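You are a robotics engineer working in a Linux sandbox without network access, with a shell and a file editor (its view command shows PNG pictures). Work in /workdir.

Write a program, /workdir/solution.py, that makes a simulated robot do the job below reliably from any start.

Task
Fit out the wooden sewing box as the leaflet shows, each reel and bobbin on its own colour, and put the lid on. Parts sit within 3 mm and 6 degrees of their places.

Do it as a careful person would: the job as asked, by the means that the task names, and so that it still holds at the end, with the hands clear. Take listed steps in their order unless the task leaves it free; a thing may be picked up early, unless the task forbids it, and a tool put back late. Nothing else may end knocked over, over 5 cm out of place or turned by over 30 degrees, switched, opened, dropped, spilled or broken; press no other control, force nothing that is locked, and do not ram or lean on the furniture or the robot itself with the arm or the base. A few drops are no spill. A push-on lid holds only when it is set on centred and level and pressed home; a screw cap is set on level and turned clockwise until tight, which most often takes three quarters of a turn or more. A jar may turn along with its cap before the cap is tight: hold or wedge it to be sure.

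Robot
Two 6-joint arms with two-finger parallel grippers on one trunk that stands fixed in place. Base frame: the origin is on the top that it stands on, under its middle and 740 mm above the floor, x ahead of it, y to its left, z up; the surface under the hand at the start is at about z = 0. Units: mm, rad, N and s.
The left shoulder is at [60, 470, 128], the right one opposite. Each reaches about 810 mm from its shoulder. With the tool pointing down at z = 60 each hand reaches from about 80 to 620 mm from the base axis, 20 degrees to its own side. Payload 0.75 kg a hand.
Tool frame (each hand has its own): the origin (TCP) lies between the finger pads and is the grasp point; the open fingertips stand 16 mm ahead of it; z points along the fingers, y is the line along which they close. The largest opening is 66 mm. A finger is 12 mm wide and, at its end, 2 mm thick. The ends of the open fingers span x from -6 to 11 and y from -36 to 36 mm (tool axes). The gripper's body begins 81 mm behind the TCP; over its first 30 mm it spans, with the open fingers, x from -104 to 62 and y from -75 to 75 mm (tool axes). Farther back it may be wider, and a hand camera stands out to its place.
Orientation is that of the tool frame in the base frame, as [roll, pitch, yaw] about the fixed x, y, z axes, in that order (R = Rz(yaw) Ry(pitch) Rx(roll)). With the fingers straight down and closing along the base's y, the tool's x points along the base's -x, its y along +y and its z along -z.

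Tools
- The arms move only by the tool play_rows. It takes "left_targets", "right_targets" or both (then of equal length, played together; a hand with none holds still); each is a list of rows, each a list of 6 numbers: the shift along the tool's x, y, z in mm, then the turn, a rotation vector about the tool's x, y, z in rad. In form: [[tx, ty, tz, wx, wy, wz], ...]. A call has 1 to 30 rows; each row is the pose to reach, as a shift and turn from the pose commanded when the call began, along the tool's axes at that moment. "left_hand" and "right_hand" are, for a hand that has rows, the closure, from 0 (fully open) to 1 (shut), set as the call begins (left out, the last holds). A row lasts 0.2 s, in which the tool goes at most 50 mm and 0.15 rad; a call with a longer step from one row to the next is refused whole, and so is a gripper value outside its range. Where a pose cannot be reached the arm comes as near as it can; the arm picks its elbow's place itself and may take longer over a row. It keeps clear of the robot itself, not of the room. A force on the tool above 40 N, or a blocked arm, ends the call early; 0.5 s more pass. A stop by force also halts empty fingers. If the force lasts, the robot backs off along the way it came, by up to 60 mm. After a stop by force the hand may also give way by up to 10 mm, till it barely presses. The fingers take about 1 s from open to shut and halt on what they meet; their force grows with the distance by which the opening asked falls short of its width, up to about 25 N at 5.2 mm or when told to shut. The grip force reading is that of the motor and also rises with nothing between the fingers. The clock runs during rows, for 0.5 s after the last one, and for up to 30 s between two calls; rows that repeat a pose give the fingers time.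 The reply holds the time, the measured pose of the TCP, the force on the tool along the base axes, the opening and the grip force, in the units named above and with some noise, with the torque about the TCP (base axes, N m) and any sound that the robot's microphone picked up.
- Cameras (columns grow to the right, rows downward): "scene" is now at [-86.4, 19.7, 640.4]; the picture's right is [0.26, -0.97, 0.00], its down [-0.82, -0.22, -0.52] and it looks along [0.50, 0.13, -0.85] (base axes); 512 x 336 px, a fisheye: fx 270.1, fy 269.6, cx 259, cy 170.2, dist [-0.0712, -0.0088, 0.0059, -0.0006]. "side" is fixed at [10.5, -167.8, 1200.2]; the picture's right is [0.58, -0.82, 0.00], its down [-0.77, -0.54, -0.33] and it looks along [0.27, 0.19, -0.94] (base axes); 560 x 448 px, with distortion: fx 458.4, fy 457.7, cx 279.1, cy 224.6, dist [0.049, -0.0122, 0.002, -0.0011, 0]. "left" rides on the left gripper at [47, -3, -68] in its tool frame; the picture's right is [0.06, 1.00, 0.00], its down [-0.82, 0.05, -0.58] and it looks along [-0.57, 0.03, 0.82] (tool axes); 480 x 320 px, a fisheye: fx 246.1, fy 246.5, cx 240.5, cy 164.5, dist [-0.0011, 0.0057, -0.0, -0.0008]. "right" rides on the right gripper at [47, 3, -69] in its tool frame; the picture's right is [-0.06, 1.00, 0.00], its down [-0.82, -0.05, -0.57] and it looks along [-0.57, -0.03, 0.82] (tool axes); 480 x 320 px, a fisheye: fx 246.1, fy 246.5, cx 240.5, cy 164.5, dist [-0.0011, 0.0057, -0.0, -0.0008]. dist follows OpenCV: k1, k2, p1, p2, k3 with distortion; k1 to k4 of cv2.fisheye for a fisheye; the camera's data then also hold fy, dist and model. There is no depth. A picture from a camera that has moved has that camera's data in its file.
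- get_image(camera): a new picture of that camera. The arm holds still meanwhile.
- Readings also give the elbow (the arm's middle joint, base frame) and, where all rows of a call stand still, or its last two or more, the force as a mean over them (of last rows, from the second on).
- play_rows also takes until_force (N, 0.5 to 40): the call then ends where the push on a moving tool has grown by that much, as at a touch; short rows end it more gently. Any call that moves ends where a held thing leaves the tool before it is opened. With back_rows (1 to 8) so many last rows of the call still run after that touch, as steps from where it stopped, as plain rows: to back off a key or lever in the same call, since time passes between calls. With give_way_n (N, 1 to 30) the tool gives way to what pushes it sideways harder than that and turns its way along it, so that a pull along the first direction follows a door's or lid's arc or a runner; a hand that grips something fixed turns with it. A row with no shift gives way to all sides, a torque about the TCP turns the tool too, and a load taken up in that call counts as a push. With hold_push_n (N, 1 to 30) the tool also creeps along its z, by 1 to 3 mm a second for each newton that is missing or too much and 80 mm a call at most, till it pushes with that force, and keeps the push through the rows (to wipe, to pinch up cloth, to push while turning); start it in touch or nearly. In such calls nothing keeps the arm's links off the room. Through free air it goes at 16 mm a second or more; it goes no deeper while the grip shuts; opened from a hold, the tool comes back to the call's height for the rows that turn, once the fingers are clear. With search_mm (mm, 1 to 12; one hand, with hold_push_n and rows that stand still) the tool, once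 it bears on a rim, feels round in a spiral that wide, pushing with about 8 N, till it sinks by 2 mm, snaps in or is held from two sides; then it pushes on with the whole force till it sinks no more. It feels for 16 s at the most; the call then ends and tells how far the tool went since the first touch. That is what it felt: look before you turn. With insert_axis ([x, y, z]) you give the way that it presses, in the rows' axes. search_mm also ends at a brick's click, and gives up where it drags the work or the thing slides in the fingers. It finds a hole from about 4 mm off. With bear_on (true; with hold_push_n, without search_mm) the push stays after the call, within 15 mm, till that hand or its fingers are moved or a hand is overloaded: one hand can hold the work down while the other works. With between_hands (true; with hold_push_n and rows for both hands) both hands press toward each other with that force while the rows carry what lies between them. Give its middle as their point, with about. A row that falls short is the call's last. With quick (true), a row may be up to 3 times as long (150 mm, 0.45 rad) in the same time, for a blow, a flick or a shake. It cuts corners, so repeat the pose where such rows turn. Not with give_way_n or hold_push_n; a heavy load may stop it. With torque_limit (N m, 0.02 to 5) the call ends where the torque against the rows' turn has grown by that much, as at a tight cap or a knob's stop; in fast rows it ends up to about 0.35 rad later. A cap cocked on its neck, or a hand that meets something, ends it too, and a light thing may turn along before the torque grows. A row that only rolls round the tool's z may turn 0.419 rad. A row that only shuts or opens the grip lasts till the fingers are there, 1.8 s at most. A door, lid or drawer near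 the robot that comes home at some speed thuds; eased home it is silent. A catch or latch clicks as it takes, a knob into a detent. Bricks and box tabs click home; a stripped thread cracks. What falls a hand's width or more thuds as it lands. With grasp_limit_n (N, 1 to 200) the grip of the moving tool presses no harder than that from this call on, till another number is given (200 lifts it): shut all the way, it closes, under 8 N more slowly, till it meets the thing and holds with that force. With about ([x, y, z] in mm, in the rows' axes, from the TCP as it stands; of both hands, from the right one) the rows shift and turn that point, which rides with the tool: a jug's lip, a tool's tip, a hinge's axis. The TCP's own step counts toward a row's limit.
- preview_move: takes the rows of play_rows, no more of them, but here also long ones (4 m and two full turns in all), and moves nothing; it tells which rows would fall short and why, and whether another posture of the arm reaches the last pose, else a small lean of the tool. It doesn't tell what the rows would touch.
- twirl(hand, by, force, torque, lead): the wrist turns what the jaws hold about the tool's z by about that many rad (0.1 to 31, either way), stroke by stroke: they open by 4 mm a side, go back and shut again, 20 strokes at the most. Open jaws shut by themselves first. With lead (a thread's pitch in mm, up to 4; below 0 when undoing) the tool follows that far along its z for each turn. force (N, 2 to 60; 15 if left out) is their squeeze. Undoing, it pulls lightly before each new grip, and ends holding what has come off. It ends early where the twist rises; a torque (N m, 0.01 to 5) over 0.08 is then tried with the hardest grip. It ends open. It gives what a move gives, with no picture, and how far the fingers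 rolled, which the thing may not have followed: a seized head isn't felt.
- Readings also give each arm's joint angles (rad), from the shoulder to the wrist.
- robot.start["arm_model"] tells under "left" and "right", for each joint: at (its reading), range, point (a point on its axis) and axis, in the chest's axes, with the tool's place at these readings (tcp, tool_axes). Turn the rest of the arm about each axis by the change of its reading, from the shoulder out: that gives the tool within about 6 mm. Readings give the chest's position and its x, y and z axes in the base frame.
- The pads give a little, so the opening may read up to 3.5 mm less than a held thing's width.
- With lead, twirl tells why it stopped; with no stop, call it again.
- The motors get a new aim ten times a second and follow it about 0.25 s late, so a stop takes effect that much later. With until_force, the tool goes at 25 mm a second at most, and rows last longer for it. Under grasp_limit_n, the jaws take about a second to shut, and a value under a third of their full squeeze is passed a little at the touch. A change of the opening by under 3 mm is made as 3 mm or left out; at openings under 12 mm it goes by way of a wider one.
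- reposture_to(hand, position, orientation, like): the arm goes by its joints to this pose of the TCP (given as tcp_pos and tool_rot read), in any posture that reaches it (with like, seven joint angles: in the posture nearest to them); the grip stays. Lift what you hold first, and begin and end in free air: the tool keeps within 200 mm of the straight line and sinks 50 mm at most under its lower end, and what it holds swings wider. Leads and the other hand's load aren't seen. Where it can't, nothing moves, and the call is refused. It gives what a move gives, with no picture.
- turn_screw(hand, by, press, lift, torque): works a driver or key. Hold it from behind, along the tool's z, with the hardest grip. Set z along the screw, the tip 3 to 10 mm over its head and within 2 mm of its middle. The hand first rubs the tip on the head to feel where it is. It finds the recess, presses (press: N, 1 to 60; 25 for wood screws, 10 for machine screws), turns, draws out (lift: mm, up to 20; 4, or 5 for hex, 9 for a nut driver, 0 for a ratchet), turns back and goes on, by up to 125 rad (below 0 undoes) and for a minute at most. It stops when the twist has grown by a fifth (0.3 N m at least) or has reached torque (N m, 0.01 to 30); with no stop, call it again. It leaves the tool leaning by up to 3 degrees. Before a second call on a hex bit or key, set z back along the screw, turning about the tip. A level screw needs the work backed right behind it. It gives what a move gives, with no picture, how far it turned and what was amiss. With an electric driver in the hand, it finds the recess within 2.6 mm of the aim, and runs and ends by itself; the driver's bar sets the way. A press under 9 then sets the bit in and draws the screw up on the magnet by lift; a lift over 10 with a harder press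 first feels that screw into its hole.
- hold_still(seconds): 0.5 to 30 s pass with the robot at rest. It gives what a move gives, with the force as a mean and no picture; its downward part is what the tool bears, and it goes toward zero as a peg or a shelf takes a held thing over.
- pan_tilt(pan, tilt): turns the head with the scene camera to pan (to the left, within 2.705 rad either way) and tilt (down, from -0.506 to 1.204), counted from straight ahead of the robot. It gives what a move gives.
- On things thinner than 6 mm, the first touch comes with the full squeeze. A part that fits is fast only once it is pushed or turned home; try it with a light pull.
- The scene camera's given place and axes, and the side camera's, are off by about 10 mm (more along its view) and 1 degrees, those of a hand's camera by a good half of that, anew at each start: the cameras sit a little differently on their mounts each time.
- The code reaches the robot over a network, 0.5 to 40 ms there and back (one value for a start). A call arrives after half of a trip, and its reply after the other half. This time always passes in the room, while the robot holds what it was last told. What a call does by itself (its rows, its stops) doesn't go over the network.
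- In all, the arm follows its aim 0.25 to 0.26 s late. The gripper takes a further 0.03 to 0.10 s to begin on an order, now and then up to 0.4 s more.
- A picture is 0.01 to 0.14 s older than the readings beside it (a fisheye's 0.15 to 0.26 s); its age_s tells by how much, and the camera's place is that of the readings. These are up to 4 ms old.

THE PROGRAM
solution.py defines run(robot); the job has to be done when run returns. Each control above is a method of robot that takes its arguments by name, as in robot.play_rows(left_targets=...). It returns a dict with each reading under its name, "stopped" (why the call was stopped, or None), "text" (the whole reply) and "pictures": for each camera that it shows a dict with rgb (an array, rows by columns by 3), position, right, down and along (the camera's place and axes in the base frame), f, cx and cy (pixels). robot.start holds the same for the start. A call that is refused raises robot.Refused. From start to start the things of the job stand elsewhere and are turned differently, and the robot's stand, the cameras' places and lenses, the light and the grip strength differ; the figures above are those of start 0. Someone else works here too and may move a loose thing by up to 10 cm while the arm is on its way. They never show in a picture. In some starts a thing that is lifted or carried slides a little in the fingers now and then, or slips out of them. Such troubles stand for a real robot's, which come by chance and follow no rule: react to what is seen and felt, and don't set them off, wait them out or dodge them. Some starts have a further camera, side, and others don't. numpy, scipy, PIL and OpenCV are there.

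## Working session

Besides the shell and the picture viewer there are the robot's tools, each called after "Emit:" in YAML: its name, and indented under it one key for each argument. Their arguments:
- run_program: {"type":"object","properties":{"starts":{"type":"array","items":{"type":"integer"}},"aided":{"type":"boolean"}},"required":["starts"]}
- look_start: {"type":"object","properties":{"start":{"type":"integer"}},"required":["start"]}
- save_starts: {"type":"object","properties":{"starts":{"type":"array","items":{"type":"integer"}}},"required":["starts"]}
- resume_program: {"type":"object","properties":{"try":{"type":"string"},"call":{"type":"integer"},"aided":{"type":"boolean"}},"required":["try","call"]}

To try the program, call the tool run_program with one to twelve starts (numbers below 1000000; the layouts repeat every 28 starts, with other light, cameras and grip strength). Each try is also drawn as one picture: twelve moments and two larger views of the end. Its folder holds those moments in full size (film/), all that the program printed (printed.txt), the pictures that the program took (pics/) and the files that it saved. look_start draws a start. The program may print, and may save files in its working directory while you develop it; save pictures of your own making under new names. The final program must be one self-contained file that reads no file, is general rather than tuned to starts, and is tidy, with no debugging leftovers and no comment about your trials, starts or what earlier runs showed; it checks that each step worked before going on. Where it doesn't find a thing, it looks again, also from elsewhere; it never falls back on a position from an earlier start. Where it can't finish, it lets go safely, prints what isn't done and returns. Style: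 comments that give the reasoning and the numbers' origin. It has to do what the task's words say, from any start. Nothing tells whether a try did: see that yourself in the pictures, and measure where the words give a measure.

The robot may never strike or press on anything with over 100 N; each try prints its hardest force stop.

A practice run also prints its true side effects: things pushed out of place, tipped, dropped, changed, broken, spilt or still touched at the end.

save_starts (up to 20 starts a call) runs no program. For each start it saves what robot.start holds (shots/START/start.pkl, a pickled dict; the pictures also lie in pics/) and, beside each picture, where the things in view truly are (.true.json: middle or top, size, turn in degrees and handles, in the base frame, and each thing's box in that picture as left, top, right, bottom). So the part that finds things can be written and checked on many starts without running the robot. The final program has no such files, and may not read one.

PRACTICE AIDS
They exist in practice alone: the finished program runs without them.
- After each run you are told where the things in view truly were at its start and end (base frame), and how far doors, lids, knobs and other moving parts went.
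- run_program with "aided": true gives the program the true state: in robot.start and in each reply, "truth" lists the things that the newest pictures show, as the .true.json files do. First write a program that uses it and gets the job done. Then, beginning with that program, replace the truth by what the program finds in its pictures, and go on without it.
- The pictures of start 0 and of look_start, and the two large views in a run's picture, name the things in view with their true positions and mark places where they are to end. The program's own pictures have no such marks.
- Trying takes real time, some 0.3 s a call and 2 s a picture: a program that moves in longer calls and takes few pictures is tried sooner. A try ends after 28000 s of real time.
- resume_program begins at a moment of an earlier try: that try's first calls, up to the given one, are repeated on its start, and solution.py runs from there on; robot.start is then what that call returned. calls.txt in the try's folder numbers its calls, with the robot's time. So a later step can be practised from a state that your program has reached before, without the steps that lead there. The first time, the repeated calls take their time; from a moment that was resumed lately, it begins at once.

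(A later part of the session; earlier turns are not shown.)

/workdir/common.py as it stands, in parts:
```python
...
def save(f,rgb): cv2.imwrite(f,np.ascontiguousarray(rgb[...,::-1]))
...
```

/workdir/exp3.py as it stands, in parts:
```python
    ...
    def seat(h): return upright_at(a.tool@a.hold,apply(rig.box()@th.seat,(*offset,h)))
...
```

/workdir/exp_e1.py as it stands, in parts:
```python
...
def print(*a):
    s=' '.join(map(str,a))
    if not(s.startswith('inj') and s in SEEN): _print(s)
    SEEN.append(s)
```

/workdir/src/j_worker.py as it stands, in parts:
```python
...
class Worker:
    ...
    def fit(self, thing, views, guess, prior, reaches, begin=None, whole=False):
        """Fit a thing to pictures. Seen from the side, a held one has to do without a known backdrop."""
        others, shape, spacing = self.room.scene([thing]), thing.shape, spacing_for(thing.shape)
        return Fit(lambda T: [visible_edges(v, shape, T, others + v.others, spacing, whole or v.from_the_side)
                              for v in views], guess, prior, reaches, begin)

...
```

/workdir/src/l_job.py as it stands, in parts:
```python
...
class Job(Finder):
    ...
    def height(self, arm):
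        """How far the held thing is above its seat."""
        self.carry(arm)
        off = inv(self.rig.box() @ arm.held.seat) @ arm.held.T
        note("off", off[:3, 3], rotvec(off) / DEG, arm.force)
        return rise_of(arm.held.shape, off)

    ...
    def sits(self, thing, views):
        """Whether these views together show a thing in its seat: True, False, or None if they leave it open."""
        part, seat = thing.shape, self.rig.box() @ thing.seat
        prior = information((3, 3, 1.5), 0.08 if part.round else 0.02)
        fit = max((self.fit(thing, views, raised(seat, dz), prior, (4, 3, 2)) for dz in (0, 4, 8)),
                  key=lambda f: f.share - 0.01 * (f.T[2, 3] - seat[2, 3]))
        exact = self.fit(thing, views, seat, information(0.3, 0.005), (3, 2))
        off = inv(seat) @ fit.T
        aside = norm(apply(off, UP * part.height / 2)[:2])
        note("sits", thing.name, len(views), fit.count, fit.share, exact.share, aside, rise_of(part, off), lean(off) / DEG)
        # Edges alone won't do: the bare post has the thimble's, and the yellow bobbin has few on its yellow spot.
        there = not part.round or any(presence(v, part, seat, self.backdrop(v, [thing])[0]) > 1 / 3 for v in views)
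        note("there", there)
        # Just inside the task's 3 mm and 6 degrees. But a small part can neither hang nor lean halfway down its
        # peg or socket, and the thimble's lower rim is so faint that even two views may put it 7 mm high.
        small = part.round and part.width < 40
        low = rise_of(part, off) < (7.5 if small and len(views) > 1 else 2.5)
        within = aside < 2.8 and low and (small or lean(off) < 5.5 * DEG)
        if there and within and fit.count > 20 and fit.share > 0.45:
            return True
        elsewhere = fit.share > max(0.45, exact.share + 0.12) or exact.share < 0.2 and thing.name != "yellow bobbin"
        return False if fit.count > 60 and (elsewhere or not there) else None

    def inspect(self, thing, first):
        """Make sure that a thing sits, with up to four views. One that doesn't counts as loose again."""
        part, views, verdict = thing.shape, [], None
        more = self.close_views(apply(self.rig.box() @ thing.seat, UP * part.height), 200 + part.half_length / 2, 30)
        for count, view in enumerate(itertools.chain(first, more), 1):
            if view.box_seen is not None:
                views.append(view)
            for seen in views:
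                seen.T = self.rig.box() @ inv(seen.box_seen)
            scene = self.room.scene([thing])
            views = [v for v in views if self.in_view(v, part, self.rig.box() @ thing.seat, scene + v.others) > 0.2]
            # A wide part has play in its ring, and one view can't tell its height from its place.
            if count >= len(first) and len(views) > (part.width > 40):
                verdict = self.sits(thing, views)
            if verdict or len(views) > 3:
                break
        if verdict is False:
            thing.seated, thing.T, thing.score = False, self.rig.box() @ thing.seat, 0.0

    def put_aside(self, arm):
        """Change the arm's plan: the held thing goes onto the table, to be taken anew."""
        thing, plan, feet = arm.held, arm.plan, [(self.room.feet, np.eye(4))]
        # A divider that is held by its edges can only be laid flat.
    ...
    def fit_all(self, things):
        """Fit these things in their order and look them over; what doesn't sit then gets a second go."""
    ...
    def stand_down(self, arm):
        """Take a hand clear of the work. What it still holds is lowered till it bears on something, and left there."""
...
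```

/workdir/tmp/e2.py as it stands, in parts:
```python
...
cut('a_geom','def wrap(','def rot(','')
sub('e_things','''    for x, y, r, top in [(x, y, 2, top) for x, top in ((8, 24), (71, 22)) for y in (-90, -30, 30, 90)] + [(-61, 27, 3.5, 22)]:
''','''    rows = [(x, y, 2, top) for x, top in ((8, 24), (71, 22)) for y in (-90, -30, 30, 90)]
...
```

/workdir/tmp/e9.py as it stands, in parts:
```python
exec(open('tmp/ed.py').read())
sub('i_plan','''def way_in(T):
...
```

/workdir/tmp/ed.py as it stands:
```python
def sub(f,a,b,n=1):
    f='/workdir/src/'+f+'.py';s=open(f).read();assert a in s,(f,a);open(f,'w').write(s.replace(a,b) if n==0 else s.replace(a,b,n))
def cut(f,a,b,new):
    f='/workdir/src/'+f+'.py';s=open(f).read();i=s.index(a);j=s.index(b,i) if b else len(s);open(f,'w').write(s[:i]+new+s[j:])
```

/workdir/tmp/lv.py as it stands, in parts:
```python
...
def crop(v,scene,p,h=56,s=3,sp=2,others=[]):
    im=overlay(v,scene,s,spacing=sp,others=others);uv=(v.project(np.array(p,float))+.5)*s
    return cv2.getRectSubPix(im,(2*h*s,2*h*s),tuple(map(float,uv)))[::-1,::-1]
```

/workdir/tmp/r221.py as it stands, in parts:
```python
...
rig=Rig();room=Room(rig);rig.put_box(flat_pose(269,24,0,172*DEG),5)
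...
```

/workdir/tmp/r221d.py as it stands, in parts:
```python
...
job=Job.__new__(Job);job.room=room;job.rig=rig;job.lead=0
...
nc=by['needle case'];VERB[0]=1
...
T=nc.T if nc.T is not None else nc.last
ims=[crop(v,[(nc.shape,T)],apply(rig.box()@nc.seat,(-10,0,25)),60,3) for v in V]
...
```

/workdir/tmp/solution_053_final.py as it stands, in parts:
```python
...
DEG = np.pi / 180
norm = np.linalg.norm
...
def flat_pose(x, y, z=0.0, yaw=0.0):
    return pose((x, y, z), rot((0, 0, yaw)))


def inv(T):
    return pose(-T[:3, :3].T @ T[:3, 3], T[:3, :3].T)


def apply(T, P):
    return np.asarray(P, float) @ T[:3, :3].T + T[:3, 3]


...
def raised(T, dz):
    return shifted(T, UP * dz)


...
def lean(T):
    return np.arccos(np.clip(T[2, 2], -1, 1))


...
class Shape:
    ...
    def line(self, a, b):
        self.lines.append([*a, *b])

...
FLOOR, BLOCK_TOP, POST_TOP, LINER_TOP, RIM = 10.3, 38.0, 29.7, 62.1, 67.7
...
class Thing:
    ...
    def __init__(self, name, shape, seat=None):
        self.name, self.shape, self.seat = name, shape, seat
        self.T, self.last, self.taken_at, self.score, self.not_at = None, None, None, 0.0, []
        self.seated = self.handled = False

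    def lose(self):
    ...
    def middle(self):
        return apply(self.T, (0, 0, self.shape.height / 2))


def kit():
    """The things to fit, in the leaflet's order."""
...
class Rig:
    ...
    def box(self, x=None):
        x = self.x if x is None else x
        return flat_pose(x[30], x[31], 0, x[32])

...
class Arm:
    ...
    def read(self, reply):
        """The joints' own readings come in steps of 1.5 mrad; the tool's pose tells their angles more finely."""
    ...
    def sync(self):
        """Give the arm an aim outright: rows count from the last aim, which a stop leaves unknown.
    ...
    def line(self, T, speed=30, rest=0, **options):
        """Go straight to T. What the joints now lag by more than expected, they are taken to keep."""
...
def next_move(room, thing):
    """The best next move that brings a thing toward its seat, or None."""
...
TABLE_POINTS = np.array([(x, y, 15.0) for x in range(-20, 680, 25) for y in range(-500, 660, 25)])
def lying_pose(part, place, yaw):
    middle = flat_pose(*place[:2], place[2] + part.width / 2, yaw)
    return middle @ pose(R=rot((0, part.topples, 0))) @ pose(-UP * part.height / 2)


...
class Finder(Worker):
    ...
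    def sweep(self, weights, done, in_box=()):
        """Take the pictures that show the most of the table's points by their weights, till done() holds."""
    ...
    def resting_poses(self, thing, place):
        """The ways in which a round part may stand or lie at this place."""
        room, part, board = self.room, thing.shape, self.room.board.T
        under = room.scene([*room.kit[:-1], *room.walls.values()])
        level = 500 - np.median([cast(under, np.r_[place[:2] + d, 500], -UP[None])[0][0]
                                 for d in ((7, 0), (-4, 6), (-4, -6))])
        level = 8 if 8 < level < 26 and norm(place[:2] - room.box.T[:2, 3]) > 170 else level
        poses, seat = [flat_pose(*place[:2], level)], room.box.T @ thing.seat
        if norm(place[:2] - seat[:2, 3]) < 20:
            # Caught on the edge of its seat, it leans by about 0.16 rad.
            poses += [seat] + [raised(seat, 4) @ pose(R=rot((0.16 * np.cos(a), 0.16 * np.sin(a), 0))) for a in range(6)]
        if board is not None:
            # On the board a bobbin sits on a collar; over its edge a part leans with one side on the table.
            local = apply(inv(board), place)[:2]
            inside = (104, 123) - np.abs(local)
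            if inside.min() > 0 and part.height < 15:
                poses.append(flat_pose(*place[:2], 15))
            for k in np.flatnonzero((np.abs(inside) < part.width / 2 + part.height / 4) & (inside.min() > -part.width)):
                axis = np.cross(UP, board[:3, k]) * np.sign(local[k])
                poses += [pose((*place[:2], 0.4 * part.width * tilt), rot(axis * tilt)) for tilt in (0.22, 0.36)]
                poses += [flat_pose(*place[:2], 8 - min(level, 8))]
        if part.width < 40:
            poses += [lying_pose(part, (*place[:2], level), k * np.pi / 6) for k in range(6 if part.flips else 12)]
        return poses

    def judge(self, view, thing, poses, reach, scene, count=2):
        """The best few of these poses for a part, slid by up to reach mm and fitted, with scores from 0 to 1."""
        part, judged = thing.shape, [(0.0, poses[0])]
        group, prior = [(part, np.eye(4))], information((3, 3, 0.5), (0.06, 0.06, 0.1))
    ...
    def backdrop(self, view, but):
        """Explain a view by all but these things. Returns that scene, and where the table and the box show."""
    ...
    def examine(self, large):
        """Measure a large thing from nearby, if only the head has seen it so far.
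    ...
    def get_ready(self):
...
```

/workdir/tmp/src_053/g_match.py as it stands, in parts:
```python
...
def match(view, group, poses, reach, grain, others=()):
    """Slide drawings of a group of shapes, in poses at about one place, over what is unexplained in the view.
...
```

View /workdir/tmp/a1.png

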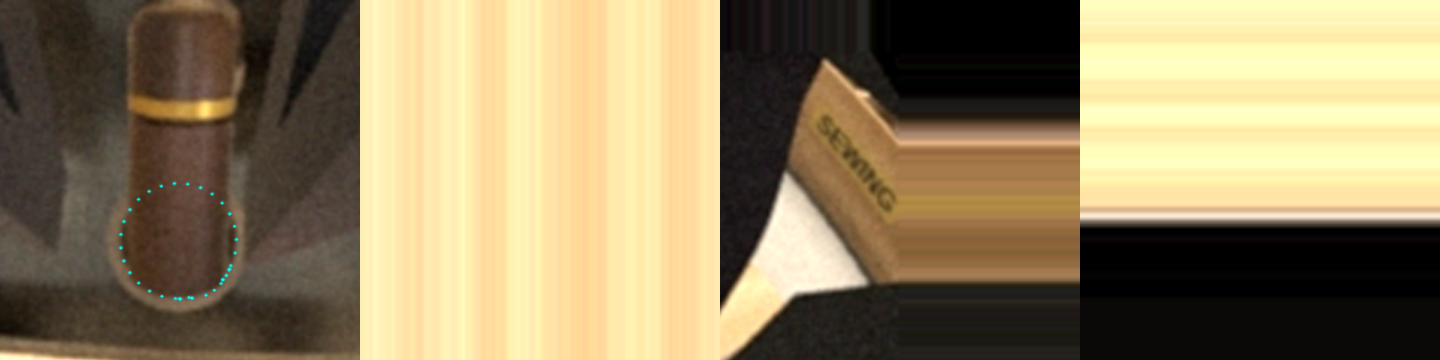

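View /workdir/tmp/a.png

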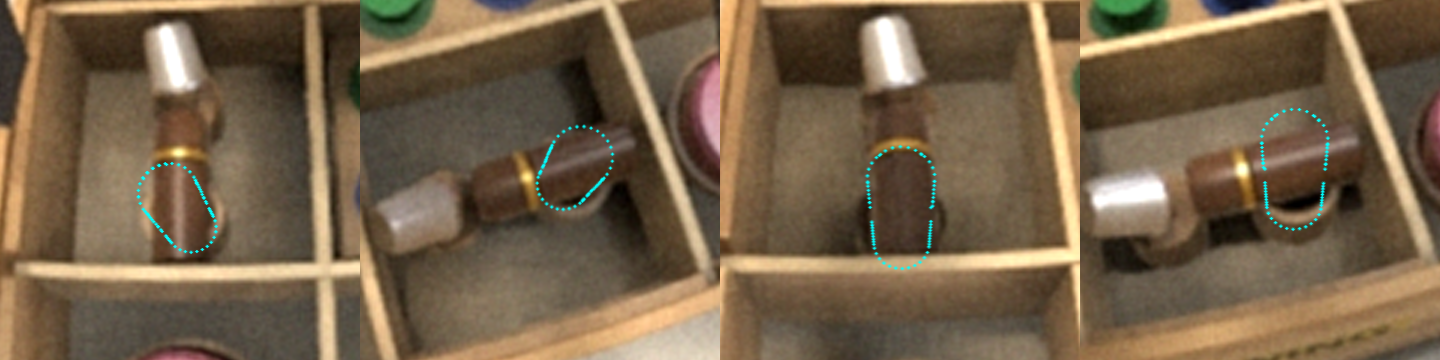

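```bash
cd /workdir && cat tmp/nl2.py; grep -h "sits needle" runs/0[34]*/notes.txt | sed 's/.*sits/sits/' | awk '{print $4,$5,$6,$7}' | sort -n -k1,1 -k3,3 | awk '{a[$1]=a[$1]" "$2":"$3} END{for(k in a) print k, a[k]}' | cut -c1-1500; grep -n "def presence" -A25 src/g_match.py
```

```text
import glob,re,numpy as np,collections
C=collections.Counter();odd=[]
for f in sorted(glob.glob('runs/0[345]*/notes.txt')):
    run=f.split('/')[1]
    if run<'032': continue
    L=open(f).read().split('\n');S=[]
    for i,l in enumerate(L):
        m=re.match(r' *(\d+) sits (\D+) (\d+) (\d+) (\S+) (\S+) (\S+) (\S+) (\S+)',l)
        if m:
            name=m[2];n,count=int(m[3]),int(m[4]);share,exact,aside,rise,lean=map(float,m.groups()[4:])
            there='True' in L[i+1] if 'there' in L[i+1] else True
            small=any(k in name for k in('reel','bobbin','needle','thimble'))
            low=rise<(7.5 if small and n>1 else 2.5)
            if there and aside<2.8 and low and (small or lean<5.5) and count>20 and share>.45: v=True
            else: v=False if count>60 and (share>max(.45,exact+.12) or exact<.2 and name!='yellow bobbin' or not there) else None
            S.append((name,n,v,l))
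    for k,s in enumerate(S):
        nx=S[k+1] if k+1<len(S) else None
        if s[2] is True or nx is None or nx[0]!=s[0] or nx[1]<s[1]:
            C[s[0],s[2]]+=1
            if s[2] is None: odd.append((run,s[3]))
for n in sorted({k[0] for k in C}): print(n,[C[n,v] for v in (True,None,False)])
for o in odd: print(*o)
1  112:0.44 92:0.48 101:0.51 66:0.52 111:0.53 85:0.53 96:0.53 106:0.55 101:0.56 107:0.56 109:0.56 113:0.56 77:0.56 109:0.57 110:0.57 110:0.57 100:0.58 113:0.58 111:0.59 79:0.59 81:0.59 110:0.60 98:0.60 109:0.61 111:0.61 112:0.61 114:0.61 114:0.61 111:0.62 101:0.63 106:0.63 108:0.63 98:0.63 115:0.65 102:0.66 107:0.66 106:0.67 99:0.67 100:0.68 102:0.68 103:0.68 111:0.68 81:0.68 68:0.69 95:0.69 105:0.70 66:0.70 79:0.70 96:0.70 104:0.71 117:0.72 80:0.72 90:0.72 95:0.72 98:0.72 110:0.73 107:0.74 114:0.74 114:0.75 65:0.75 69:0.75 51:0.76 87:0.77 100:0.78 103:0.78 77:0.78 73:0.79 78:0.79 89:0.79 115:0.80 61:0.80 63:0.81 96:0.81 65:0.82 64:0.83 66:0.83 69:0.83 71:0.83 71:0.89 39:0.90 67:0.90 65:0.92 66:0.94 68:0.96
2  147:0.50 169:0.51 147:0.53 167:0.56 148:0.57 182:0.58 126:0.59 127:0.59 127:0.59 181:0.59 166:0.61 149:0.62 165:0.62 82:0.62 115:0.63 123:0.63 137:0.64 176:0.64 134:0.65 181:0.65 146:0.66 176:0.66 118:0.67 175:0.67 137:0.68 97:0.68 142:0.69 165:0.69 171:0.69 99:0.69 122:0.70 125:0.70 172:0.70 181:0.70 94:0.70 134:0.71 147:0.71 102:0.72 109:0.72 155:0.72 171:0.72 137:0.73 139:0.73 90:0.73 115:0.74 121:0.74 122:0.74 140:0.74 121:0.75 127:0.75 172:0.75 99:0.75 100:0.77 128:0.77 130:0.77 136:0.77 119:0.78 125:0.78 130:0.78 137:0.78 109:0.79 116:0.79 128:0.79 134:0.79 141:0.79 143:0.79 107:0.80 121:0.80 127:0.80 130:0.80 143:0.80 102:0.81 134:0.81 139:0.81 117:0.82 120:0.82 130:0.82 102:0.83 132:0.83 143:0.83 144:0.83 146:0.83 92:0.83 116:0.84 126:0.84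 128:0.84 129:0.84 135:0.84 135:0.84 137:0.84 140:0.84 111:0.85 128:0.85 131:0.85 133:0.85 139:0.85 149:0.85 110:0.86 110:0.86 125:0.86 125:0.86 145:0.86 102:0.87 116:0.87 127:0.87 144:0.87 130:0.88 139:0.88 144:0.88 145:0.88 127:0.89 127:0.89 128:0.89 133:0.89 137:0.89 124:0.90 130:0.90 147:0.90 105:0.94 136:0.94
3  249:0.67 256:0.67 187:0.70 231:0.74 191:0.75 217:0.75 220:0.80
4  321:0.68
68:def presence(view, shape, T, scene):
69-    """How much of the contrast that a part at T would add to an explained view is in it.
70-
71-    That is over a third where the part is there, and less where it isn't, even on a spot of its own colour."""
72-    eye = view.T[:3, 3]
73-    P = level_grid(apply(T, UP * shape.height / 2), 24, max(shape.width, shape.height) / 24).reshape(-1, 3)
74-    rays, uv = unit(P - eye), view.project(P)
75-    drawn = tone(cast([(shape, T), *scene], eye, rays)[1]) - tone(cast(scene, eye, rays)[1])
76-    near = (cv2.dilate(np.uint8(drawn.any(1)).reshape(49, 49), np.ones((5, 5))).ravel() > 0) & view.sees(uv)
77-    drawn = (drawn - drawn[near].sum(0) / max(near.sum(), 1)) * near[:, None]
78-    return (view.sample(uv, view.rest) * drawn).sum() / ((drawn ** 2).sum() + 1e-6)
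79-
80-
81-def sharp_edges(view):
82-    """For each pixel, how clearly a sharp edge passes (0 to 1), as a complex number with twice its angle.
83-
84-    Doubling makes dark-to-light and light-to-dark alike; what counts as clear is set by the picture's grain."""
85-    if view.sharp is None:
86-        light = np.log(view.smooth.sum(2) + 36)
87-        light = cv2.GaussianBlur(light, (0, 0), 0.7) - cv2.GaussianBlur(light, (0, 0), 2.2)
88-        slope = cv2.Sobel(light, -1, 1, 0) + 1j * cv2.Sobel(light, -1, 0, 1)
89-        view.sharp = slope ** 2 / (np.abs(slope) ** 2 + (2 * np.median(np.abs(slope[view.free]))) ** 2) * view.free
90-    return view.sharp
91-
92-
93-def match_outline(view, shape, poses, reach, others=()):
```

```bash
cd /workdir && cat > tmp/x.py <<'EOF'
exec(open('tmp/ed.py').read())
sub('k_find','''        if part.width < 40:
            poses += [lying_pose(part, (*place[:2], level), k * np.pi / 6) for k in range(6 if part.flips else 12)]
        return poses
''','''        if part.width < 40:
            poses += [lying_pose(part, (*place[:2], level), k * np.pi / 6) for k in range(6 if part.flips else 12)]
        if thing.name == "needle case" and norm(place[:2] - seat[:2, 3]) < 30:
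            # It is long enough to lie across its socket and the thimble's post, which are of a height.
            poses += [lying_pose(part, (*place[:2], POST_TOP), k * np.pi / 6) for k in range(12)]
        return poses
''')
sub('l_job','''        if there and within and fit.count > 20 and fit.share > 0.45:
            return True
''','''        # Tipped on its post, the thimble still has half of its edges about in place: it has to have most of them.
        if there and within and fit.count > 20 and fit.share > (0.68 if part.shiny else 0.45):
            return True
''')
sub('l_job','''            # A wide part has play in its ring, and one view can't tell its height from its place.
            if count >= len(first) and len(views) > (part.width > 40):
                verdict = self.sits(thing, views)
            if verdict or len(views) > 3:
                break
        if verdict is False:
''','''            # A wide part has play in its ring, and one view can't tell its height from its place.
            # Nor does one tell the top of the needle case from its round end, if it lies over its socket.
            if count >= len(first) and len(views) > (part.width > 40 or part.dull):
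                verdict = self.sits(thing, views)
            if verdict or len(views) > 3:
                break
        # Colour says little of the needle case and the thimble, so a doubt counts against them, but only twice.
        if verdict is None and (part.dull or part.shiny) and thing.doubts < 2:
            verdict, thing.doubts = False, thing.doubts + 1
        if verdict is False:
''')
sub('e_things','''        self.seated = self.handled = False
''','''        self.seated, self.handled, self.doubts = False, False, 0
''')
EOF
./py tmp/x.py; cat >> tmp/r221d.py <<'EOF'
if nc.T is not None:
    for g in ((15,0,False),(7,0,False),(13,0,True),(7,3,False),(9,3,True)):
        room.gap,room.daring,room.cornered=g
        p=next_move(room,nc);print(g,p and (p.side,p.onto,p.cost,lean((nc.T@p.take))/DEG))
EOF
./py tmp/r221d.py "(1024,1026,1035,1037)" 2>&1 | tail -8 | cut -c1-400;  ./py tmp/r221d.py "(1026,1030,1037)" 2>&1 | tail -8 | cut -c1-400
```

```text
['857_left.png', '859_left.png', '862_left.png', '885_left.png', '909_left.png', '911_left.png', '913_left.png', '915_left.png', '922_left.png', '925_left.png', '934_left.png', '936_left.png', '939_left.png', '958_left.png', '983_left.png', '989_left.png', '992_left.png', '1000_left.png', '1002_left.png', '1005_left.png', '1018_left.png', '1021_left.png', '1024_left.png', '1026_left.png', '1030_ri
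[(np.float64(10.3), np.float64(0.0)), (np.float64(10.3), np.float64(0.0)), (np.float64(14.3), np.float64(0.16)), (np.float64(14.3), np.float64(0.16)), (np.float64(14.3), np.float64(0.16)), (np.float64(14.3), np.float64(0.16)), (np.float64(14.3), np.float64(0.16)), (np.float64(14.3), np.float64(0.16)), (np.float64(19.1), np.float64(1.57)), (np.float64(19.1), np.float64(1.57)), (np.float64(19.1), np
study needle case [0.49 0.37 0.53] 0.16 [253.96  70.72  14.33]
None
[np.float64(0.89), np.float64(0.92), np.float64(0.82), np.float64(0.85)] [np.float64(0.79), np.float64(0.7), np.float64(0.69), np.float64(0.68)]
['857_left.png', '859_left.png', '862_left.png', '885_left.png', '909_left.png', '911_left.png', '913_left.png', '915_left.png', '922_left.png', '925_left.png', '934_left.png', '936_left.png', '939_left.png', '958_left.png', '983_left.png', '989_left.png', '992_left.png', '1000_left.png', '1002_left.png', '1005_left.png', '1018_left.png', '1021_left.png', '1024_left.png', '1026_left.png', '1030_ri
[(np.float64(10.3), np.float64(0.0)), (np.float64(10.3), np.float64(0.0)), (np.float64(14.3), np.float64(0.16)), (np.float64(14.3), np.float64(0.16)), (np.float64(14.3), np.float64(0.16)), (np.float64(14.3), np.float64(0.16)), (np.float64(14.3), np.float64(0.16)), (np.float64(14.3), np.float64(0.16)), (np.float64(19.1), np.float64(1.57)), (np.float64(19.1), np.float64(1.57)), (np.float64(19.1), np
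study needle case [0.37 0.45 0.48] 1.55 [229.57  71.8   19.08]
None
[np.float64(0.92), np.float64(0.71), np.float64(0.85)] [np.float64(0.7), np.float64(0.78), np.float64(0.68)]
```

View /workdir/tmp/a.png

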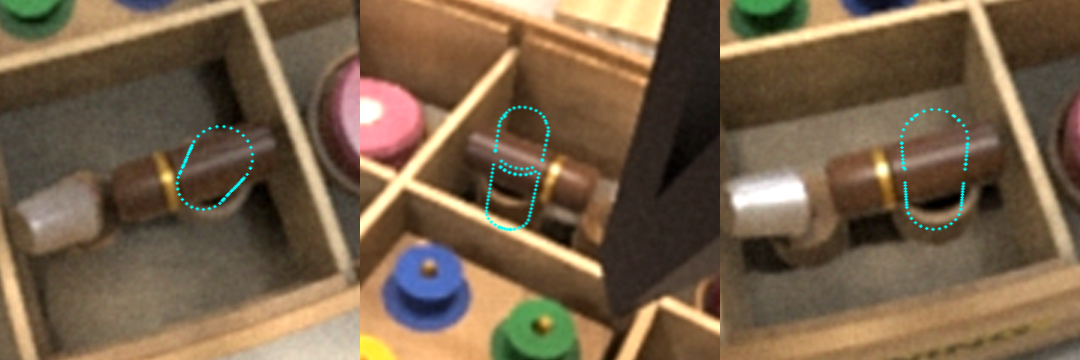

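```bash
cd /workdir && sed -n 1,66p src/g_match.py; cat > tmp/r221e.py <<'EOF'
exec(open('tmp/r221d.py').read().split("job.close_views")[0])
nc.T=rig.box()@nc.seat;nc.seated=False;nc.score=0
B=rig.box();ims=[]
for v in V:
    scene=job.backdrop(v,[nc])[0]
    P=[lying_pose(nc.shape,(*nc.middle[:2],POST_TOP),k*np.pi/6) for k in range(12)]
    grain=np.clip(norm(P[0][:3,3]-v.T[:3,3])/v.f,nc.shape.width/20,2.5)
    f=match(v,[(nc.shape,np.eye(4))],P,16,grain,scene)
    print([(round(s,2),apply(inv(B)@T,(0,0,25)).round(),(inv(B)@T)[:2,2].round(2)) for s,T in f[:3]])
    j=job.judge(v,nc,P,16,scene,3);print('  judge',[(round(s,2),apply(inv(B)@T,(0,0,25)).round(),(inv(B)@T)[:3,2].round(2)) for s,T in j[:2]])
    j2=job.judge(v,nc,[nc.T,*job.resting_poses(nc,nc.middle)],16,scene,3);print('  all',[(round(s,2),apply(inv(B)@T,(0,0,25)).round(),(inv(B)@T)[:3,2].round(2)) for s,T in j2[:3]])
    ims.append(crop(v,[(nc.shape,j[0][1])],apply(rig.box()@nc.seat,(-10,0,25)),60,3))
Image.fromarray(np.hstack(ims)).save('tmp/a.png')
EOF
./py tmp/r221e.py "(1024,1026,1035,1037)" 2>&1 | tail -12 | cut -c1-400
```

```text
# ----------------------------------------------------------------------------------------------
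# Searching a picture for a shape
# ----------------------------------------------------------------------------------------------
def level_grid(centre, half, grain):
    """Points of a level square round centre, grain mm apart: half of them to each side."""
    x, y = np.mgrid[-half:half + 1, -half:half + 1] * float(grain)
    return np.stack([x, y, 0 * x], -1) + centre


def extent(group):
    """The middle and the level radius of a group [(shape, pose), ...], and the height of its top."""
    corners = np.array([(i, j, k) for i in (-1, 1) for j in (-1, 1) for k in (-1, 1)])
    P = np.vstack([apply(T, s[:3] + corners * (s[3:6] + s[6] * np.array([1, 1, 0])))
                   for shape, T in group for s in np.array(shape.solids)])
    middle = (P.min(0) + P.max(0)) / 2
    return middle, norm((P - middle)[:, :2], axis=1).max(), P[:, 2].max()


def explain(view, scene):
    """Draw a scene as the view should show it, at half size, and keep the tones that it leaves unexplained."""
    uv = np.stack(np.mgrid[0.5:view.h:2, 0.5:view.w:2][::-1], -1)
    shown = view.sees(uv, 0)
    colour, view.behind = np.tile(np.float32(TABLE), (*shown.shape, 1)), np.full(shown.shape, -2)
    _, colour[shown], view.behind[shown] = cast(scene, view.T[:3, 3], view.rays(uv[shown]) @ view.T[:3, :3].T)
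    view.drawn = tone(cv2.resize(cv2.GaussianBlur(colour, (0, 0), 0.5), (view.w, view.h))).astype(np.float32)
    rest = tone(view.smooth).astype(np.float32) - view.drawn
    # The bare table, where there is some within reach, tells the brightness and the colour cast.
    P = view.on_level(uv, 0)
    bare = (view.behind == -1) & (P[..., 0] > 0) & (P[..., 0] < 680) & (np.abs(P[..., 1] - 30) < 520)
    view.rest = (rest - np.median(rest[::2, ::2][bare if bare.sum() > 500 else shown], axis=0)) * view.free[..., None]
    view.behind = view.behind.repeat(2, 0).repeat(2, 1)


def match(view, group, poses, reach, grain, others=()):
    """Slide drawings of a group of shapes, in poses at about one place, over what is unexplained in the view.

    Both are laid on a level through the group's middle, where a shift of the thing is one of its picture.
    Returns the best correlation and pose within reach mm for each, the best first."""
    scenes = [[(shape, T @ place) for shape, place in group] for T in poses]
    eye, found, play = view.T[:3, 3], [], int(reach / grain)
    middle, radius, top = extent(sum(scenes, []))
    slant = norm((middle - eye)[:2]) / max(eye[2] - top, 30)
    half = int((radius + min(slant * (top - middle[2]), radius)) / grain) + 3
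    size, rays = (2 * half + 1,) * 2, unit(level_grid(middle, half, grain).reshape(-1, 3) - eye)
    far, backdrop, _ = cast(others, eye, rays)
    uv = view.project(level_grid(middle, half + play, grain))
    seen = view.sample(uv, view.rest) * view.sees(uv)[..., None].astype(np.float32)
    layers = [np.ascontiguousarray(a) for a in (*seen.transpose(2, 0, 1), (seen ** 2).sum(2))]
    for T, scene in zip(poses, scenes):
        near, colour, which = cast(scene, eye, rays)
        own = ((which >= 0) & (near < far)).reshape(size)
        if own.sum() < 20:
            continue
        drawn = (tone(colour) - tone(backdrop)).reshape(*size, 3) * own[..., None]
        drawn = cv2.GaussianBlur(drawn.astype(np.float32), (0, 0), 0.7)
        # The thing and a seam of three points round it count; what lies farther off may be anything.
        mask = cv2.dilate(own.astype(np.float32), cv2.getStructuringElement(cv2.MORPH_ELLIPSE, (7, 7)))
        drawn = (drawn - drawn[mask > 0].mean(0)) * mask[..., None]
        sums = [cv2.matchTemplate(a, mask, cv2.TM_CCORR) for a in layers]
        spread, own_spread = sums[3] - (sums[0] ** 2 + sums[1] ** 2 + sums[2] ** 2) / mask.sum(), (drawn ** 2).sum()
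        # A picture with less than 0.7 of the drawing's contrast is not made up for.
        score = cv2.matchTemplate(seen, drawn, cv2.TM_CCORR) / np.sqrt(own_spread * np.maximum(spread, own_spread / 2))
        i, j = np.unravel_index(score.argmax(), score.shape)
        found.append((score[i, j], shifted(T, np.array([i - play, j - play, 0]) * grain)))
    return sorted(found, key=lambda f: -f[0])

[(np.float32(0.46), array([ 19., -42.,  38.]), array([0.99, 0.14])), (np.float32(0.45), array([ 19., -42.,  38.]), array([-0.99, -0.14])), (np.float32(0.36), array([ 30., -56.,  38.]), array([-0.14,  0.99]))]
  judge [(np.float64(0.46), array([ 20., -43.,  39.]), array([1.  , 0.03, 0.03])), (np.float64(0.44), array([ 19., -43.,  38.]), array([-1.  , -0.03, -0.  ]))]
  all [(np.float64(0.52), array([ 19., -42.,  39.]), array([-0.12,  0.1 ,  0.99])), (np.float64(0.47), array([ 20., -43.,  39.]), array([1.  , 0.02, 0.04])), (np.float64(0.46), array([ 19., -43.,  39.]), array([-1.  , -0.02,  0.  ]))]
[(np.float32(0.36), array([ 22., -48.,  38.]), array([-0.93,  0.38])), (np.float32(0.33), array([ 21., -44.,  38.]), array([-0.79, -0.61])), (np.float32(0.33), array([ 20., -43.,  38.]), array([-0.38, -0.93]))]
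  judge [(np.float64(0.36), array([ 20., -47.,  38.]), array([-0.93,  0.36,  0.  ])), (np.float64(0.3), array([ 22., -43.,  39.]), array([-0.81, -0.59,  0.02]))]
  all [(np.float64(0.54), array([ 16., -47.,  39.]), array([-0.16, -0.04,  0.99])), (np.float64(0.45), array([ 16., -44.,  39.]), array([-0.13,  0.1 ,  0.99])), (np.float64(0.45), array([ 19., -46.,  35.]), array([ 0.01, -0.  ,  1.  ]))]
[(np.float32(0.45), array([ 20., -43.,  38.]), array([-0.99, -0.14])), (np.float32(0.44), array([ 20., -42.,  38.]), array([0.99, 0.14])), (np.float32(0.39), array([ 20., -44.,  38.]), array([-0.79, -0.61]))]
  judge [(np.float64(0.45), array([ 19., -43.,  38.]), array([ 1.  ,  0.07, -0.01])), (np.float64(0.42), array([ 19., -43.,  39.]), array([-1.  , -0.07,  0.  ]))]
  all [(np.float64(0.52), array([ 25., -43.,  39.]), array([0.16, 0.1 , 0.98])), (np.float64(0.49), array([ 19., -44.,  35.]), array([-0.02,  0.04,  1.  ])), (np.float64(0.48), array([ 24., -45.,  39.]), array([ 0.14, -0.12,  0.98]))]
[(np.float32(0.33), array([ 21., -44.,  38.]), array([-0.79, -0.61])), (np.float32(0.32), array([ 21., -43.,  38.]), array([0.79, 0.61])), (np.float32(0.32), array([ 21., -43.,  38.]), array([-0.38, -0.93]))]
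  judge [(np.float64(0.32), array([ 22., -44.,  39.]), array([-0.8 , -0.6 ,  0.02])), (np.float64(0.3), array([ 20., -42.,  40.]), array([-0.33, -0.94,  0.08]))]
  all [(np.float64(0.52), array([ 20., -49.,  39.]), array([ 0.01, -0.17,  0.98])), (np.float64(0.46), array([ 20., -45.,  19.]), array([-0.99, -0.11, -0.  ])), (np.float64(0.44), array([ 18., -45.,  19.]), array([0.99, 0.12, 0.  ]))]
```

View /workdir/tmp/a.png

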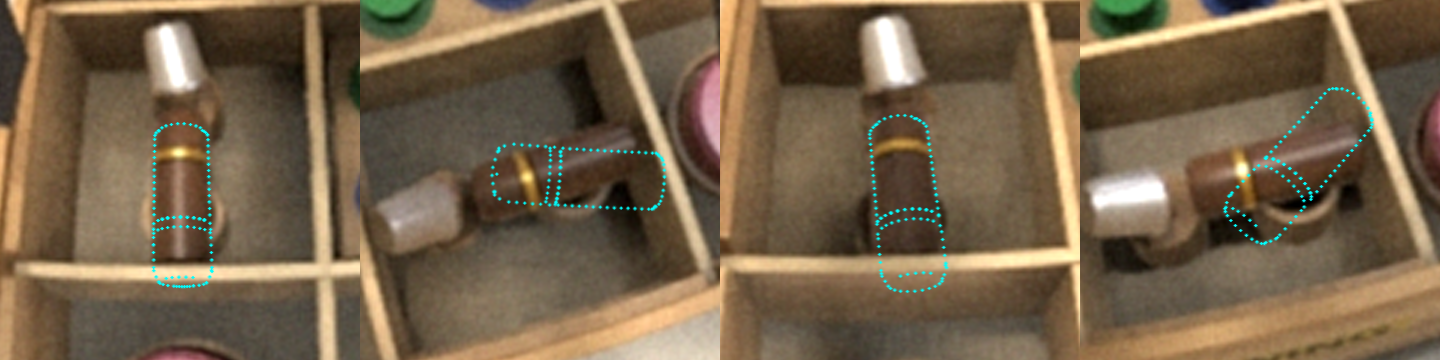

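```bash
cd /workdir && cat > tmp/x.py <<'EOF'
exec(open('tmp/ed.py').read())
sub('k_find','''            poses += [lying_pose(part, (*place[:2], POST_TOP), k * np.pi / 6) for k in range(12)]
''','''            poses += [seat @ lying_pose(part, (-x, 0, POST_TOP - FLOOR), yaw)
                      for x in (0, 5, 10, 15) for yaw in (0, np.pi)]
''')
EOF
./py tmp/x.py; sed -i 's/P=\[lying_pose.*/P=job.resting_poses(nc,nc.middle)[-8:]/' tmp/r221e.py; ./py tmp/r221e.py "(1024,1026,1035,1037)" 2>&1 | tail -12 | cut -c1-400;  ./py tmp/r221d.py "(1026,1030,1037)" 2>&1 | tail -8 | grep -v "png\|float64(10.3)" | cut -c1-400; ./py tmp/r221d.py "(1024,1026,1035,1037)" 2>&1 | tail -8 | grep -v "png\|float64(10.3)"| cut -c1-400
```

```text
[(np.float32(0.64), array([ 11., -43.,  38.]), array([-1.,  0.])), (np.float32(0.6), array([ 14., -43.,  38.]), array([-1.,  0.])), (np.float32(0.52), array([ 15., -43.,  38.]), array([1., 0.]))]
  judge [(np.float64(0.67), array([ 13., -43.,  38.]), array([-1.  , -0.  , -0.03])), (np.float64(0.65), array([ 14., -43.,  38.]), array([-1.  ,  0.  , -0.01]))]
  all [(np.float64(0.67), array([ 14., -43.,  38.]), array([-1.  , -0.  , -0.02])), (np.float64(0.65), array([ 14., -43.,  38.]), array([-1.  ,  0.  , -0.01])), (np.float64(0.55), array([ 15., -43.,  40.]), array([1.  , 0.01, 0.05]))]
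[(np.float32(0.5), array([ 10., -46.,  38.]), array([-1.,  0.])), (np.float32(0.45), array([  5., -45.,  38.]), array([-1.,  0.])), (np.float32(0.44), array([  5., -45.,  38.]), array([1., 0.]))]
  judge [(np.float64(0.43), array([ 11., -46.,  39.]), array([-1.  , -0.05,  0.02])), (np.float64(0.4), array([  6., -44.,  39.]), array([-1.  ,  0.04,  0.  ]))]
  all [(np.float64(0.54), array([ 16., -47.,  39.]), array([-0.16, -0.04,  0.99])), (np.float64(0.45), array([ 16., -44.,  39.]), array([-0.13,  0.1 ,  0.99])), (np.float64(0.44), array([ 11., -45.,  40.]), array([-1.  ,  0.02,  0.07]))]
[(np.float32(0.62), array([ 10., -43.,  38.]), array([-1.,  0.])), (np.float32(0.6), array([ 14., -43.,  38.]), array([-1.,  0.])), (np.float32(0.47), array([ 20., -43.,  38.]), array([-1.,  0.]))]
  judge [(np.float64(0.6), array([ 13., -43.,  36.]), array([-1.  , -0.02, -0.09])), (np.float64(0.55), array([ 10., -43.,  38.]), array([-1.  , -0.01, -0.03]))]
  all [(np.float64(0.58), array([ 13., -43.,  36.]), array([-1.  , -0.03, -0.09])), (np.float64(0.57), array([ 10., -43.,  38.]), array([-1.  , -0.  , -0.03])), (np.float64(0.52), array([ 25., -43.,  39.]), array([0.16, 0.1 , 0.98]))]
[(np.float32(0.42), array([ 11., -42.,  38.]), array([-1.,  0.])), (np.float32(0.41), array([ 14., -42.,  38.]), array([-1.,  0.])), (np.float32(0.38), array([  5., -42.,  38.]), array([-1.,  0.]))]
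  judge [(np.float64(0.5), array([ 14., -44.,  39.]), array([-1.  ,  0.  ,  0.01])), (np.float64(0.48), array([ 13., -44.,  40.]), array([-1.  , -0.03,  0.06]))]
  all [(np.float64(0.53), array([ 20., -49.,  39.]), array([ 0.01, -0.17,  0.98])), (np.float64(0.47), array([ 21., -45.,  20.]), array([0.99, 0.1 , 0.02])), (np.float64(0.47), array([ 20., -45.,  19.]), array([-0.99, -0.11, -0.  ]))]
study needle case [0.37 0.43 0.5 ] 1.56 [279.85  70.8   19.08]
None
[np.float64(0.92), np.float64(0.71), np.float64(0.85)] [np.float64(0.7), np.float64(0.78), np.float64(0.68)]
study needle case [0.68 0.5  0.67] 1.64 [236.43  73.12  38.47]
(array([262.02,  69.56,  35.79]), array([ 12.58, -43.09,  35.79]), np.float64(95.97403048916568), 0.8)
[np.float64(0.89), np.float64(0.92), np.float64(0.82), np.float64(0.85)] [np.float64(0.79), np.float64(0.7), np.float64(0.69), np.float64(0.68)]
(15, 0, False) ('left', 'table', np.float64(31.093826277438133), np.float64(130.025969509034))
(7, 0, False) ('left', 'table', np.float64(21.346468242306404), np.float64(130.025969509034))
(13, 0, True) ('left', 'table', np.float64(27.285943538152072), np.float64(130.025969509034))
(7, 3, False) ('left', 'table', np.float64(21.346468242306404), np.float64(130.025969509034))
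(9, 3, True) ('left', 'table', np.float64(22.48205815706124), np.float64(130.025969509034))
```

View /workdir/tmp/a.png

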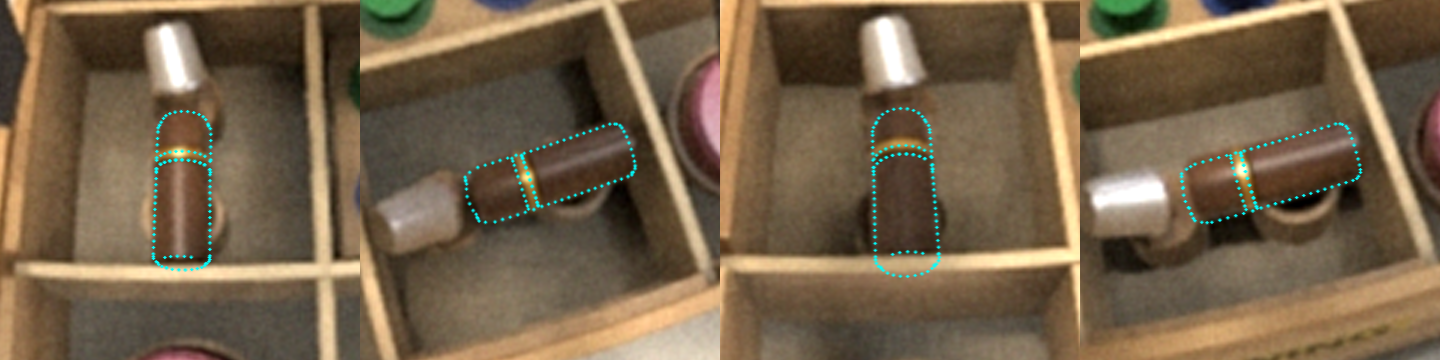

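```bash
cd /workdir; cat exp_e1.py; echo; cat devtail.py; cat devhead.py | head -40; awk 'NR>=905 && NR<=945' runs/055_start221/calls.txt | cut -c1-100 | grep -n "get_image\|preview"; python - <<'EOF'
L=[l.split() for l in open('/workdir/runs/055_start221/calls.txt')]
k=0
for l in L:
    if l[-1]!='preview_move': k+=1
    if l[-1]=='get_image' and 850<k<930: print(l[0],k)
EOF
```

```text
# fault injection: some insertions fail until the thing has been put aside; some seated things are doubted once
FAIL={};DOUBT=set()
_insert=Job.insert
def insert_inj(s,arm):
    t=arm.held
    if FAIL.get(id(t),0)>0:
        FAIL[id(t)]-=1
        if t.shape.round and FAIL[id(t)]==1: s.arrive(arm)
        raise Trouble('inj '+t.name)
    return _insert(s,arm)
Job.insert=insert_inj
_sits=Job.sits
def sits_inj(s,t,views):
    if id(t) in DOUBT and TAG[0]=='review':
        if len(views)>3: DOUBT.discard(id(t));print('doubt',t.name)
        return False
    return _sits(s,t,views)
Job.sits=sits_inj
_work=Job.work
def work_inj(job):
    r=np.random.default_rng(int(abs(np.sum(job.robot.start['pictures']['scene']['position']))*1000));kit=job.room.kit
    for i in r.choice(np.arange(3,15),3,replace=False): FAIL[id(kit[i])]=2
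    FAIL[id(kit[r.choice([0,1,2,15])])]=4
    for i in r.choice(np.arange(3,15),2,replace=False): DOUBT.add(id(kit[i]))
    _work(job)
Job.work=work_inj
_print=print;SEEN=[]
def print(*a):
    s=' '.join(map(str,a))
    if not(s.startswith('inj') and s in SEEN): _print(s)
    SEEN.append(s)


_look=Arm.look
def look_logged(a):
    real=a.robot
    class F:
        def get_image(s,camera): s.o=real.get_image(camera=camera);return s.o
        def play_rows(s,**k): return real.play_rows(**k)
    f=a.robot=F()
    try: v=_look(a)
    finally: a.robot=real
    p=dict(f.o['pictures'][a.side]);p['rgb']=cv2.imencode('.jpg',p['rgb'],[1,97,cv2.IMWRITE_JPEG_SAMPLING_FACTOR,cv2.IMWRITE_JPEG_SAMPLING_FACTOR_444])[1]
    J=JOB[0]
    LOG.append(dict(side=a.side,pic=p,tag=TAG[0],q=a.q,aim=a.aim,width=a.width,x=a.rig.x.copy(),tweak=a.tweak,force=a.force,truth=f.o.get('truth'),hold=a.hold,held=a.held and a.held.name,
        things=[(t.name,t.T) for t in (J.room.rack,J.room.board,J.room.leaflet,*J.room.kit)],seated=[t.seated for t in J.room.kit],walls={k:w.T for k,w in J.room.walls.items()},other=(a.mate.q,a.mate.width)));return v
Arm.look=look_logged;JOB=[]
_hv=Finder.head_view
HEAD=[]
def hv(s):
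    v=_hv(s);HEAD.append(copy.copy(v));HEAD[-1].smooth=HEAD[-1].others=None;HEAD[-1]=HEAD[-1].__dict__;return v
Finder.head_view=hv
_init=Worker.__init__
def init_logged(s,robot): _init(s,robot);JOB.append(s)
Worker.__init__=init_logged
def from_truth(room,tr):
    by={t.name:t for t in room.kit}
    for t in tr:
        n=t['name'];c=np.array(t['centre'],float);yaw=t['yaw']*DEG
        if 'box' in n: room.rig.put_box(flat_pose(c[0],c[1],0,yaw),5);continue
        if n=='long divider':
            T=flat_pose(c[0],c[1],8,yaw);by[n].T=T;room.rack.T=T@flat_pose(0,32,-8)
            for th,y in zip(room.kit[1:3],(32,64)): th.T=T@flat_pose(0,y)
            continue
        if n=='short divider': continue
        th=by[n.replace(' cotton','').replace(' plastic','').replace('round ','').replace('silver ','')]
        R=rot((0,0,yaw+np.pi/2))@rot((0,t.get('tilt',0)*DEG,0));th.T=pose(c-R[:,2]*th.shape.height/2,R)
    a,b=by['red bobbin'].T[:3,3],by['blue bobbin'].T[:3,3];d=b-a;m=(a+b)/2
    room.board.T=flat_pose(m[0],m[1],0,np.arctan2(d[1],d[0])-np.pi/2)@flat_pose(-8,0)
_run=globals().get('run')
def run(robot):
    t0=time.process_time()
    try: (globals().get('run2') or _run)(robot)
    finally:
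        pickle.dump(dict(log=LOG,head=HEAD,start=robot.start),open('log.pkl','wb'));open('notes.txt','w').write('\n'.join(NOTES)+'\n');print('cpu',round(time.process_time()-t0),'pictures',len(LOG))
import pickle,time,sys
import numpy as np
np.set_printoptions(suppress=True,linewidth=200,precision=1)
LOG=[];TAG=[''];NOTES=[]
def note(*a):
    s=' '.join('%.2f'%x if isinstance(x,(float,np.floating)) else str(x).replace('np.float64','') for x in a);NOTES.append('%3d '%len(LOG)+s)
1:905 887.1 s get_image
25:929 904.9 s get_image
27:931 909.5 s preview_move
28:932 909.5 s preview_move
30:934 912.3 s preview_move
31:935 912.3 s get_image
34:938 915.3 s get_image
905 863
929 887
935 890
938 893
946 901
948 903
951 906
964 919
967 922
969 924
971 926
```

```bash
cd /workdir && sed -n 1,45p src/h_room.py; cat > exp_221.py <<'EOF'
# resume just after the needle case was let go badly: the first twelve things are in
def run2(robot):
    job=Job(robot);room=job.room;*parts,lid=room.kit
    for t in room.kit[:12]: t.seated=t.handled=True
    for a in job.arms.values(): a.sync()
    a=job.arms['left'];a.line(raised(a.tool,80),25,0)
    job.get_ready()
    nc=room.kit[12];nc.handled=nc.seated=True;nc.T=job.rig.box()@nc.seat;nc.taken_at=flat_pose(270,176,0)
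    job.sweep(np.ones(len(TABLE_POINTS), np.float32), lambda: all(t.score > t.shape.clear for t in parts[13:]))
    for large in (room.board,lid): job.examine(large)
    TAG[0]='inspect';job.inspect(nc,[]);print('needle seated?',nc.seated)
    if job.fit_all(parts): job.fit_all([lid])
    for a in job.arms.values(): job.stand_down(a)
    print([t.name for t in room.kit if not t.seated])
EOF
./build exp_221.py
```

```text
# ----------------------------------------------------------------------------------------------
# What stands in the room, and how near to it a pose takes the arm
# ----------------------------------------------------------------------------------------------
def hand_balls(opening):
    """Balls (x, y, z, radius) that cover the hand; those of the body hold 10 mm to spare."""
    balls = []
    for h in (0, 4, 9, 14, 20, 27, 34, 42, 50, 62, 75):
        k = min(h, 50)
        for x in np.linspace(-1.7 - 0.365 * k, 8.5 + 0.2 * k + 0.3 * (h - k), 3 + k // 12):
            for y in (0.1 * k, 2 + 0.45 * k):
                balls += [(x, sign * (opening / 2 + y), 16.5 - h, 0) for sign in (-1, 1)]
    balls += [(x, y, -98, 27) for x in (-12, 12) for y in (-58, -29, 0, 29, 58)]
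    balls += [(46, 0, -82, 30), (-76, -12, -122, 42), (-76, 12, -122, 42), (-35, 0, -130, 45), (0, 0, -145, 50)]
    return np.array(balls, float)


def link_balls(side, T, q):
    """Balls that cover the wrist, the forearm and the upper arm for each pose T with joints q.

    The upper arm is a crook, whose corner stands out behind the robot when the arm folds."""
    c, s, cos, sin = np.cos(q[:, 0]), np.sin(q[:, 0]), np.cos(q[:, 1]), np.sin(q[:, 1])
    corner, across = SHOULDER[side] + UPPER_ARM * np.c_[sin * c, sin * s, cos], 30 * np.c_[-s, c, 0 * c]
    elbow, wrist = corner + ELBOW_OUT * np.c_[cos * c, cos * s, -sin], T[:, :3, 3] - HAND * T[:, :3, 2]
    centres = [wrist + k * (elbow - wrist) for k in (0, 0.25, 0.5, 0.75, 1)] + [(corner + SHOULDER[side]) / 2]
    return np.stack(centres + [corner + across, corner - across], 1), np.array([50.0] * 6 + [32] * 2)


def arm_figure(side, T, q, opening):
    """An arm with its tool at T as a shape, for the other arm to see and to keep clear of."""
    s, sizes = Shape(), [((-30, 30), (-76, 76), (-118, -80)), ((20, 64), (-20, 20), (-110, -62)),
                         ((-105, 45), (-35, 35), (-165, -92)), ((-35, 35), (-35, 35), (-235, -160))]
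    for low, high in ((0, 10), (10, 22), (22, 36), (36, 50), (50, 90)):
        h = min(high, 55)
        sizes += [((-2 - 0.365 * h, 9 + 0.2 * h), sorted((k * opening / 2, k * (opening / 2 + 2 + 0.45 * h))),
                   (17 - high, 17 - low)) for k in (-1, 1)]
    for size in sizes:
        s.block(*size, BLACK, 1, False).solid(*size)
    for x, y, z in apply(inv(T), link_balls(side, T[None], q[None])[0][0]):
        s.post(x, y, (z - 40, z + 40), 40)
    return s, T


def outline_balls(part):
    """Points round the underside and the top of a part."""
    if part.round:
```

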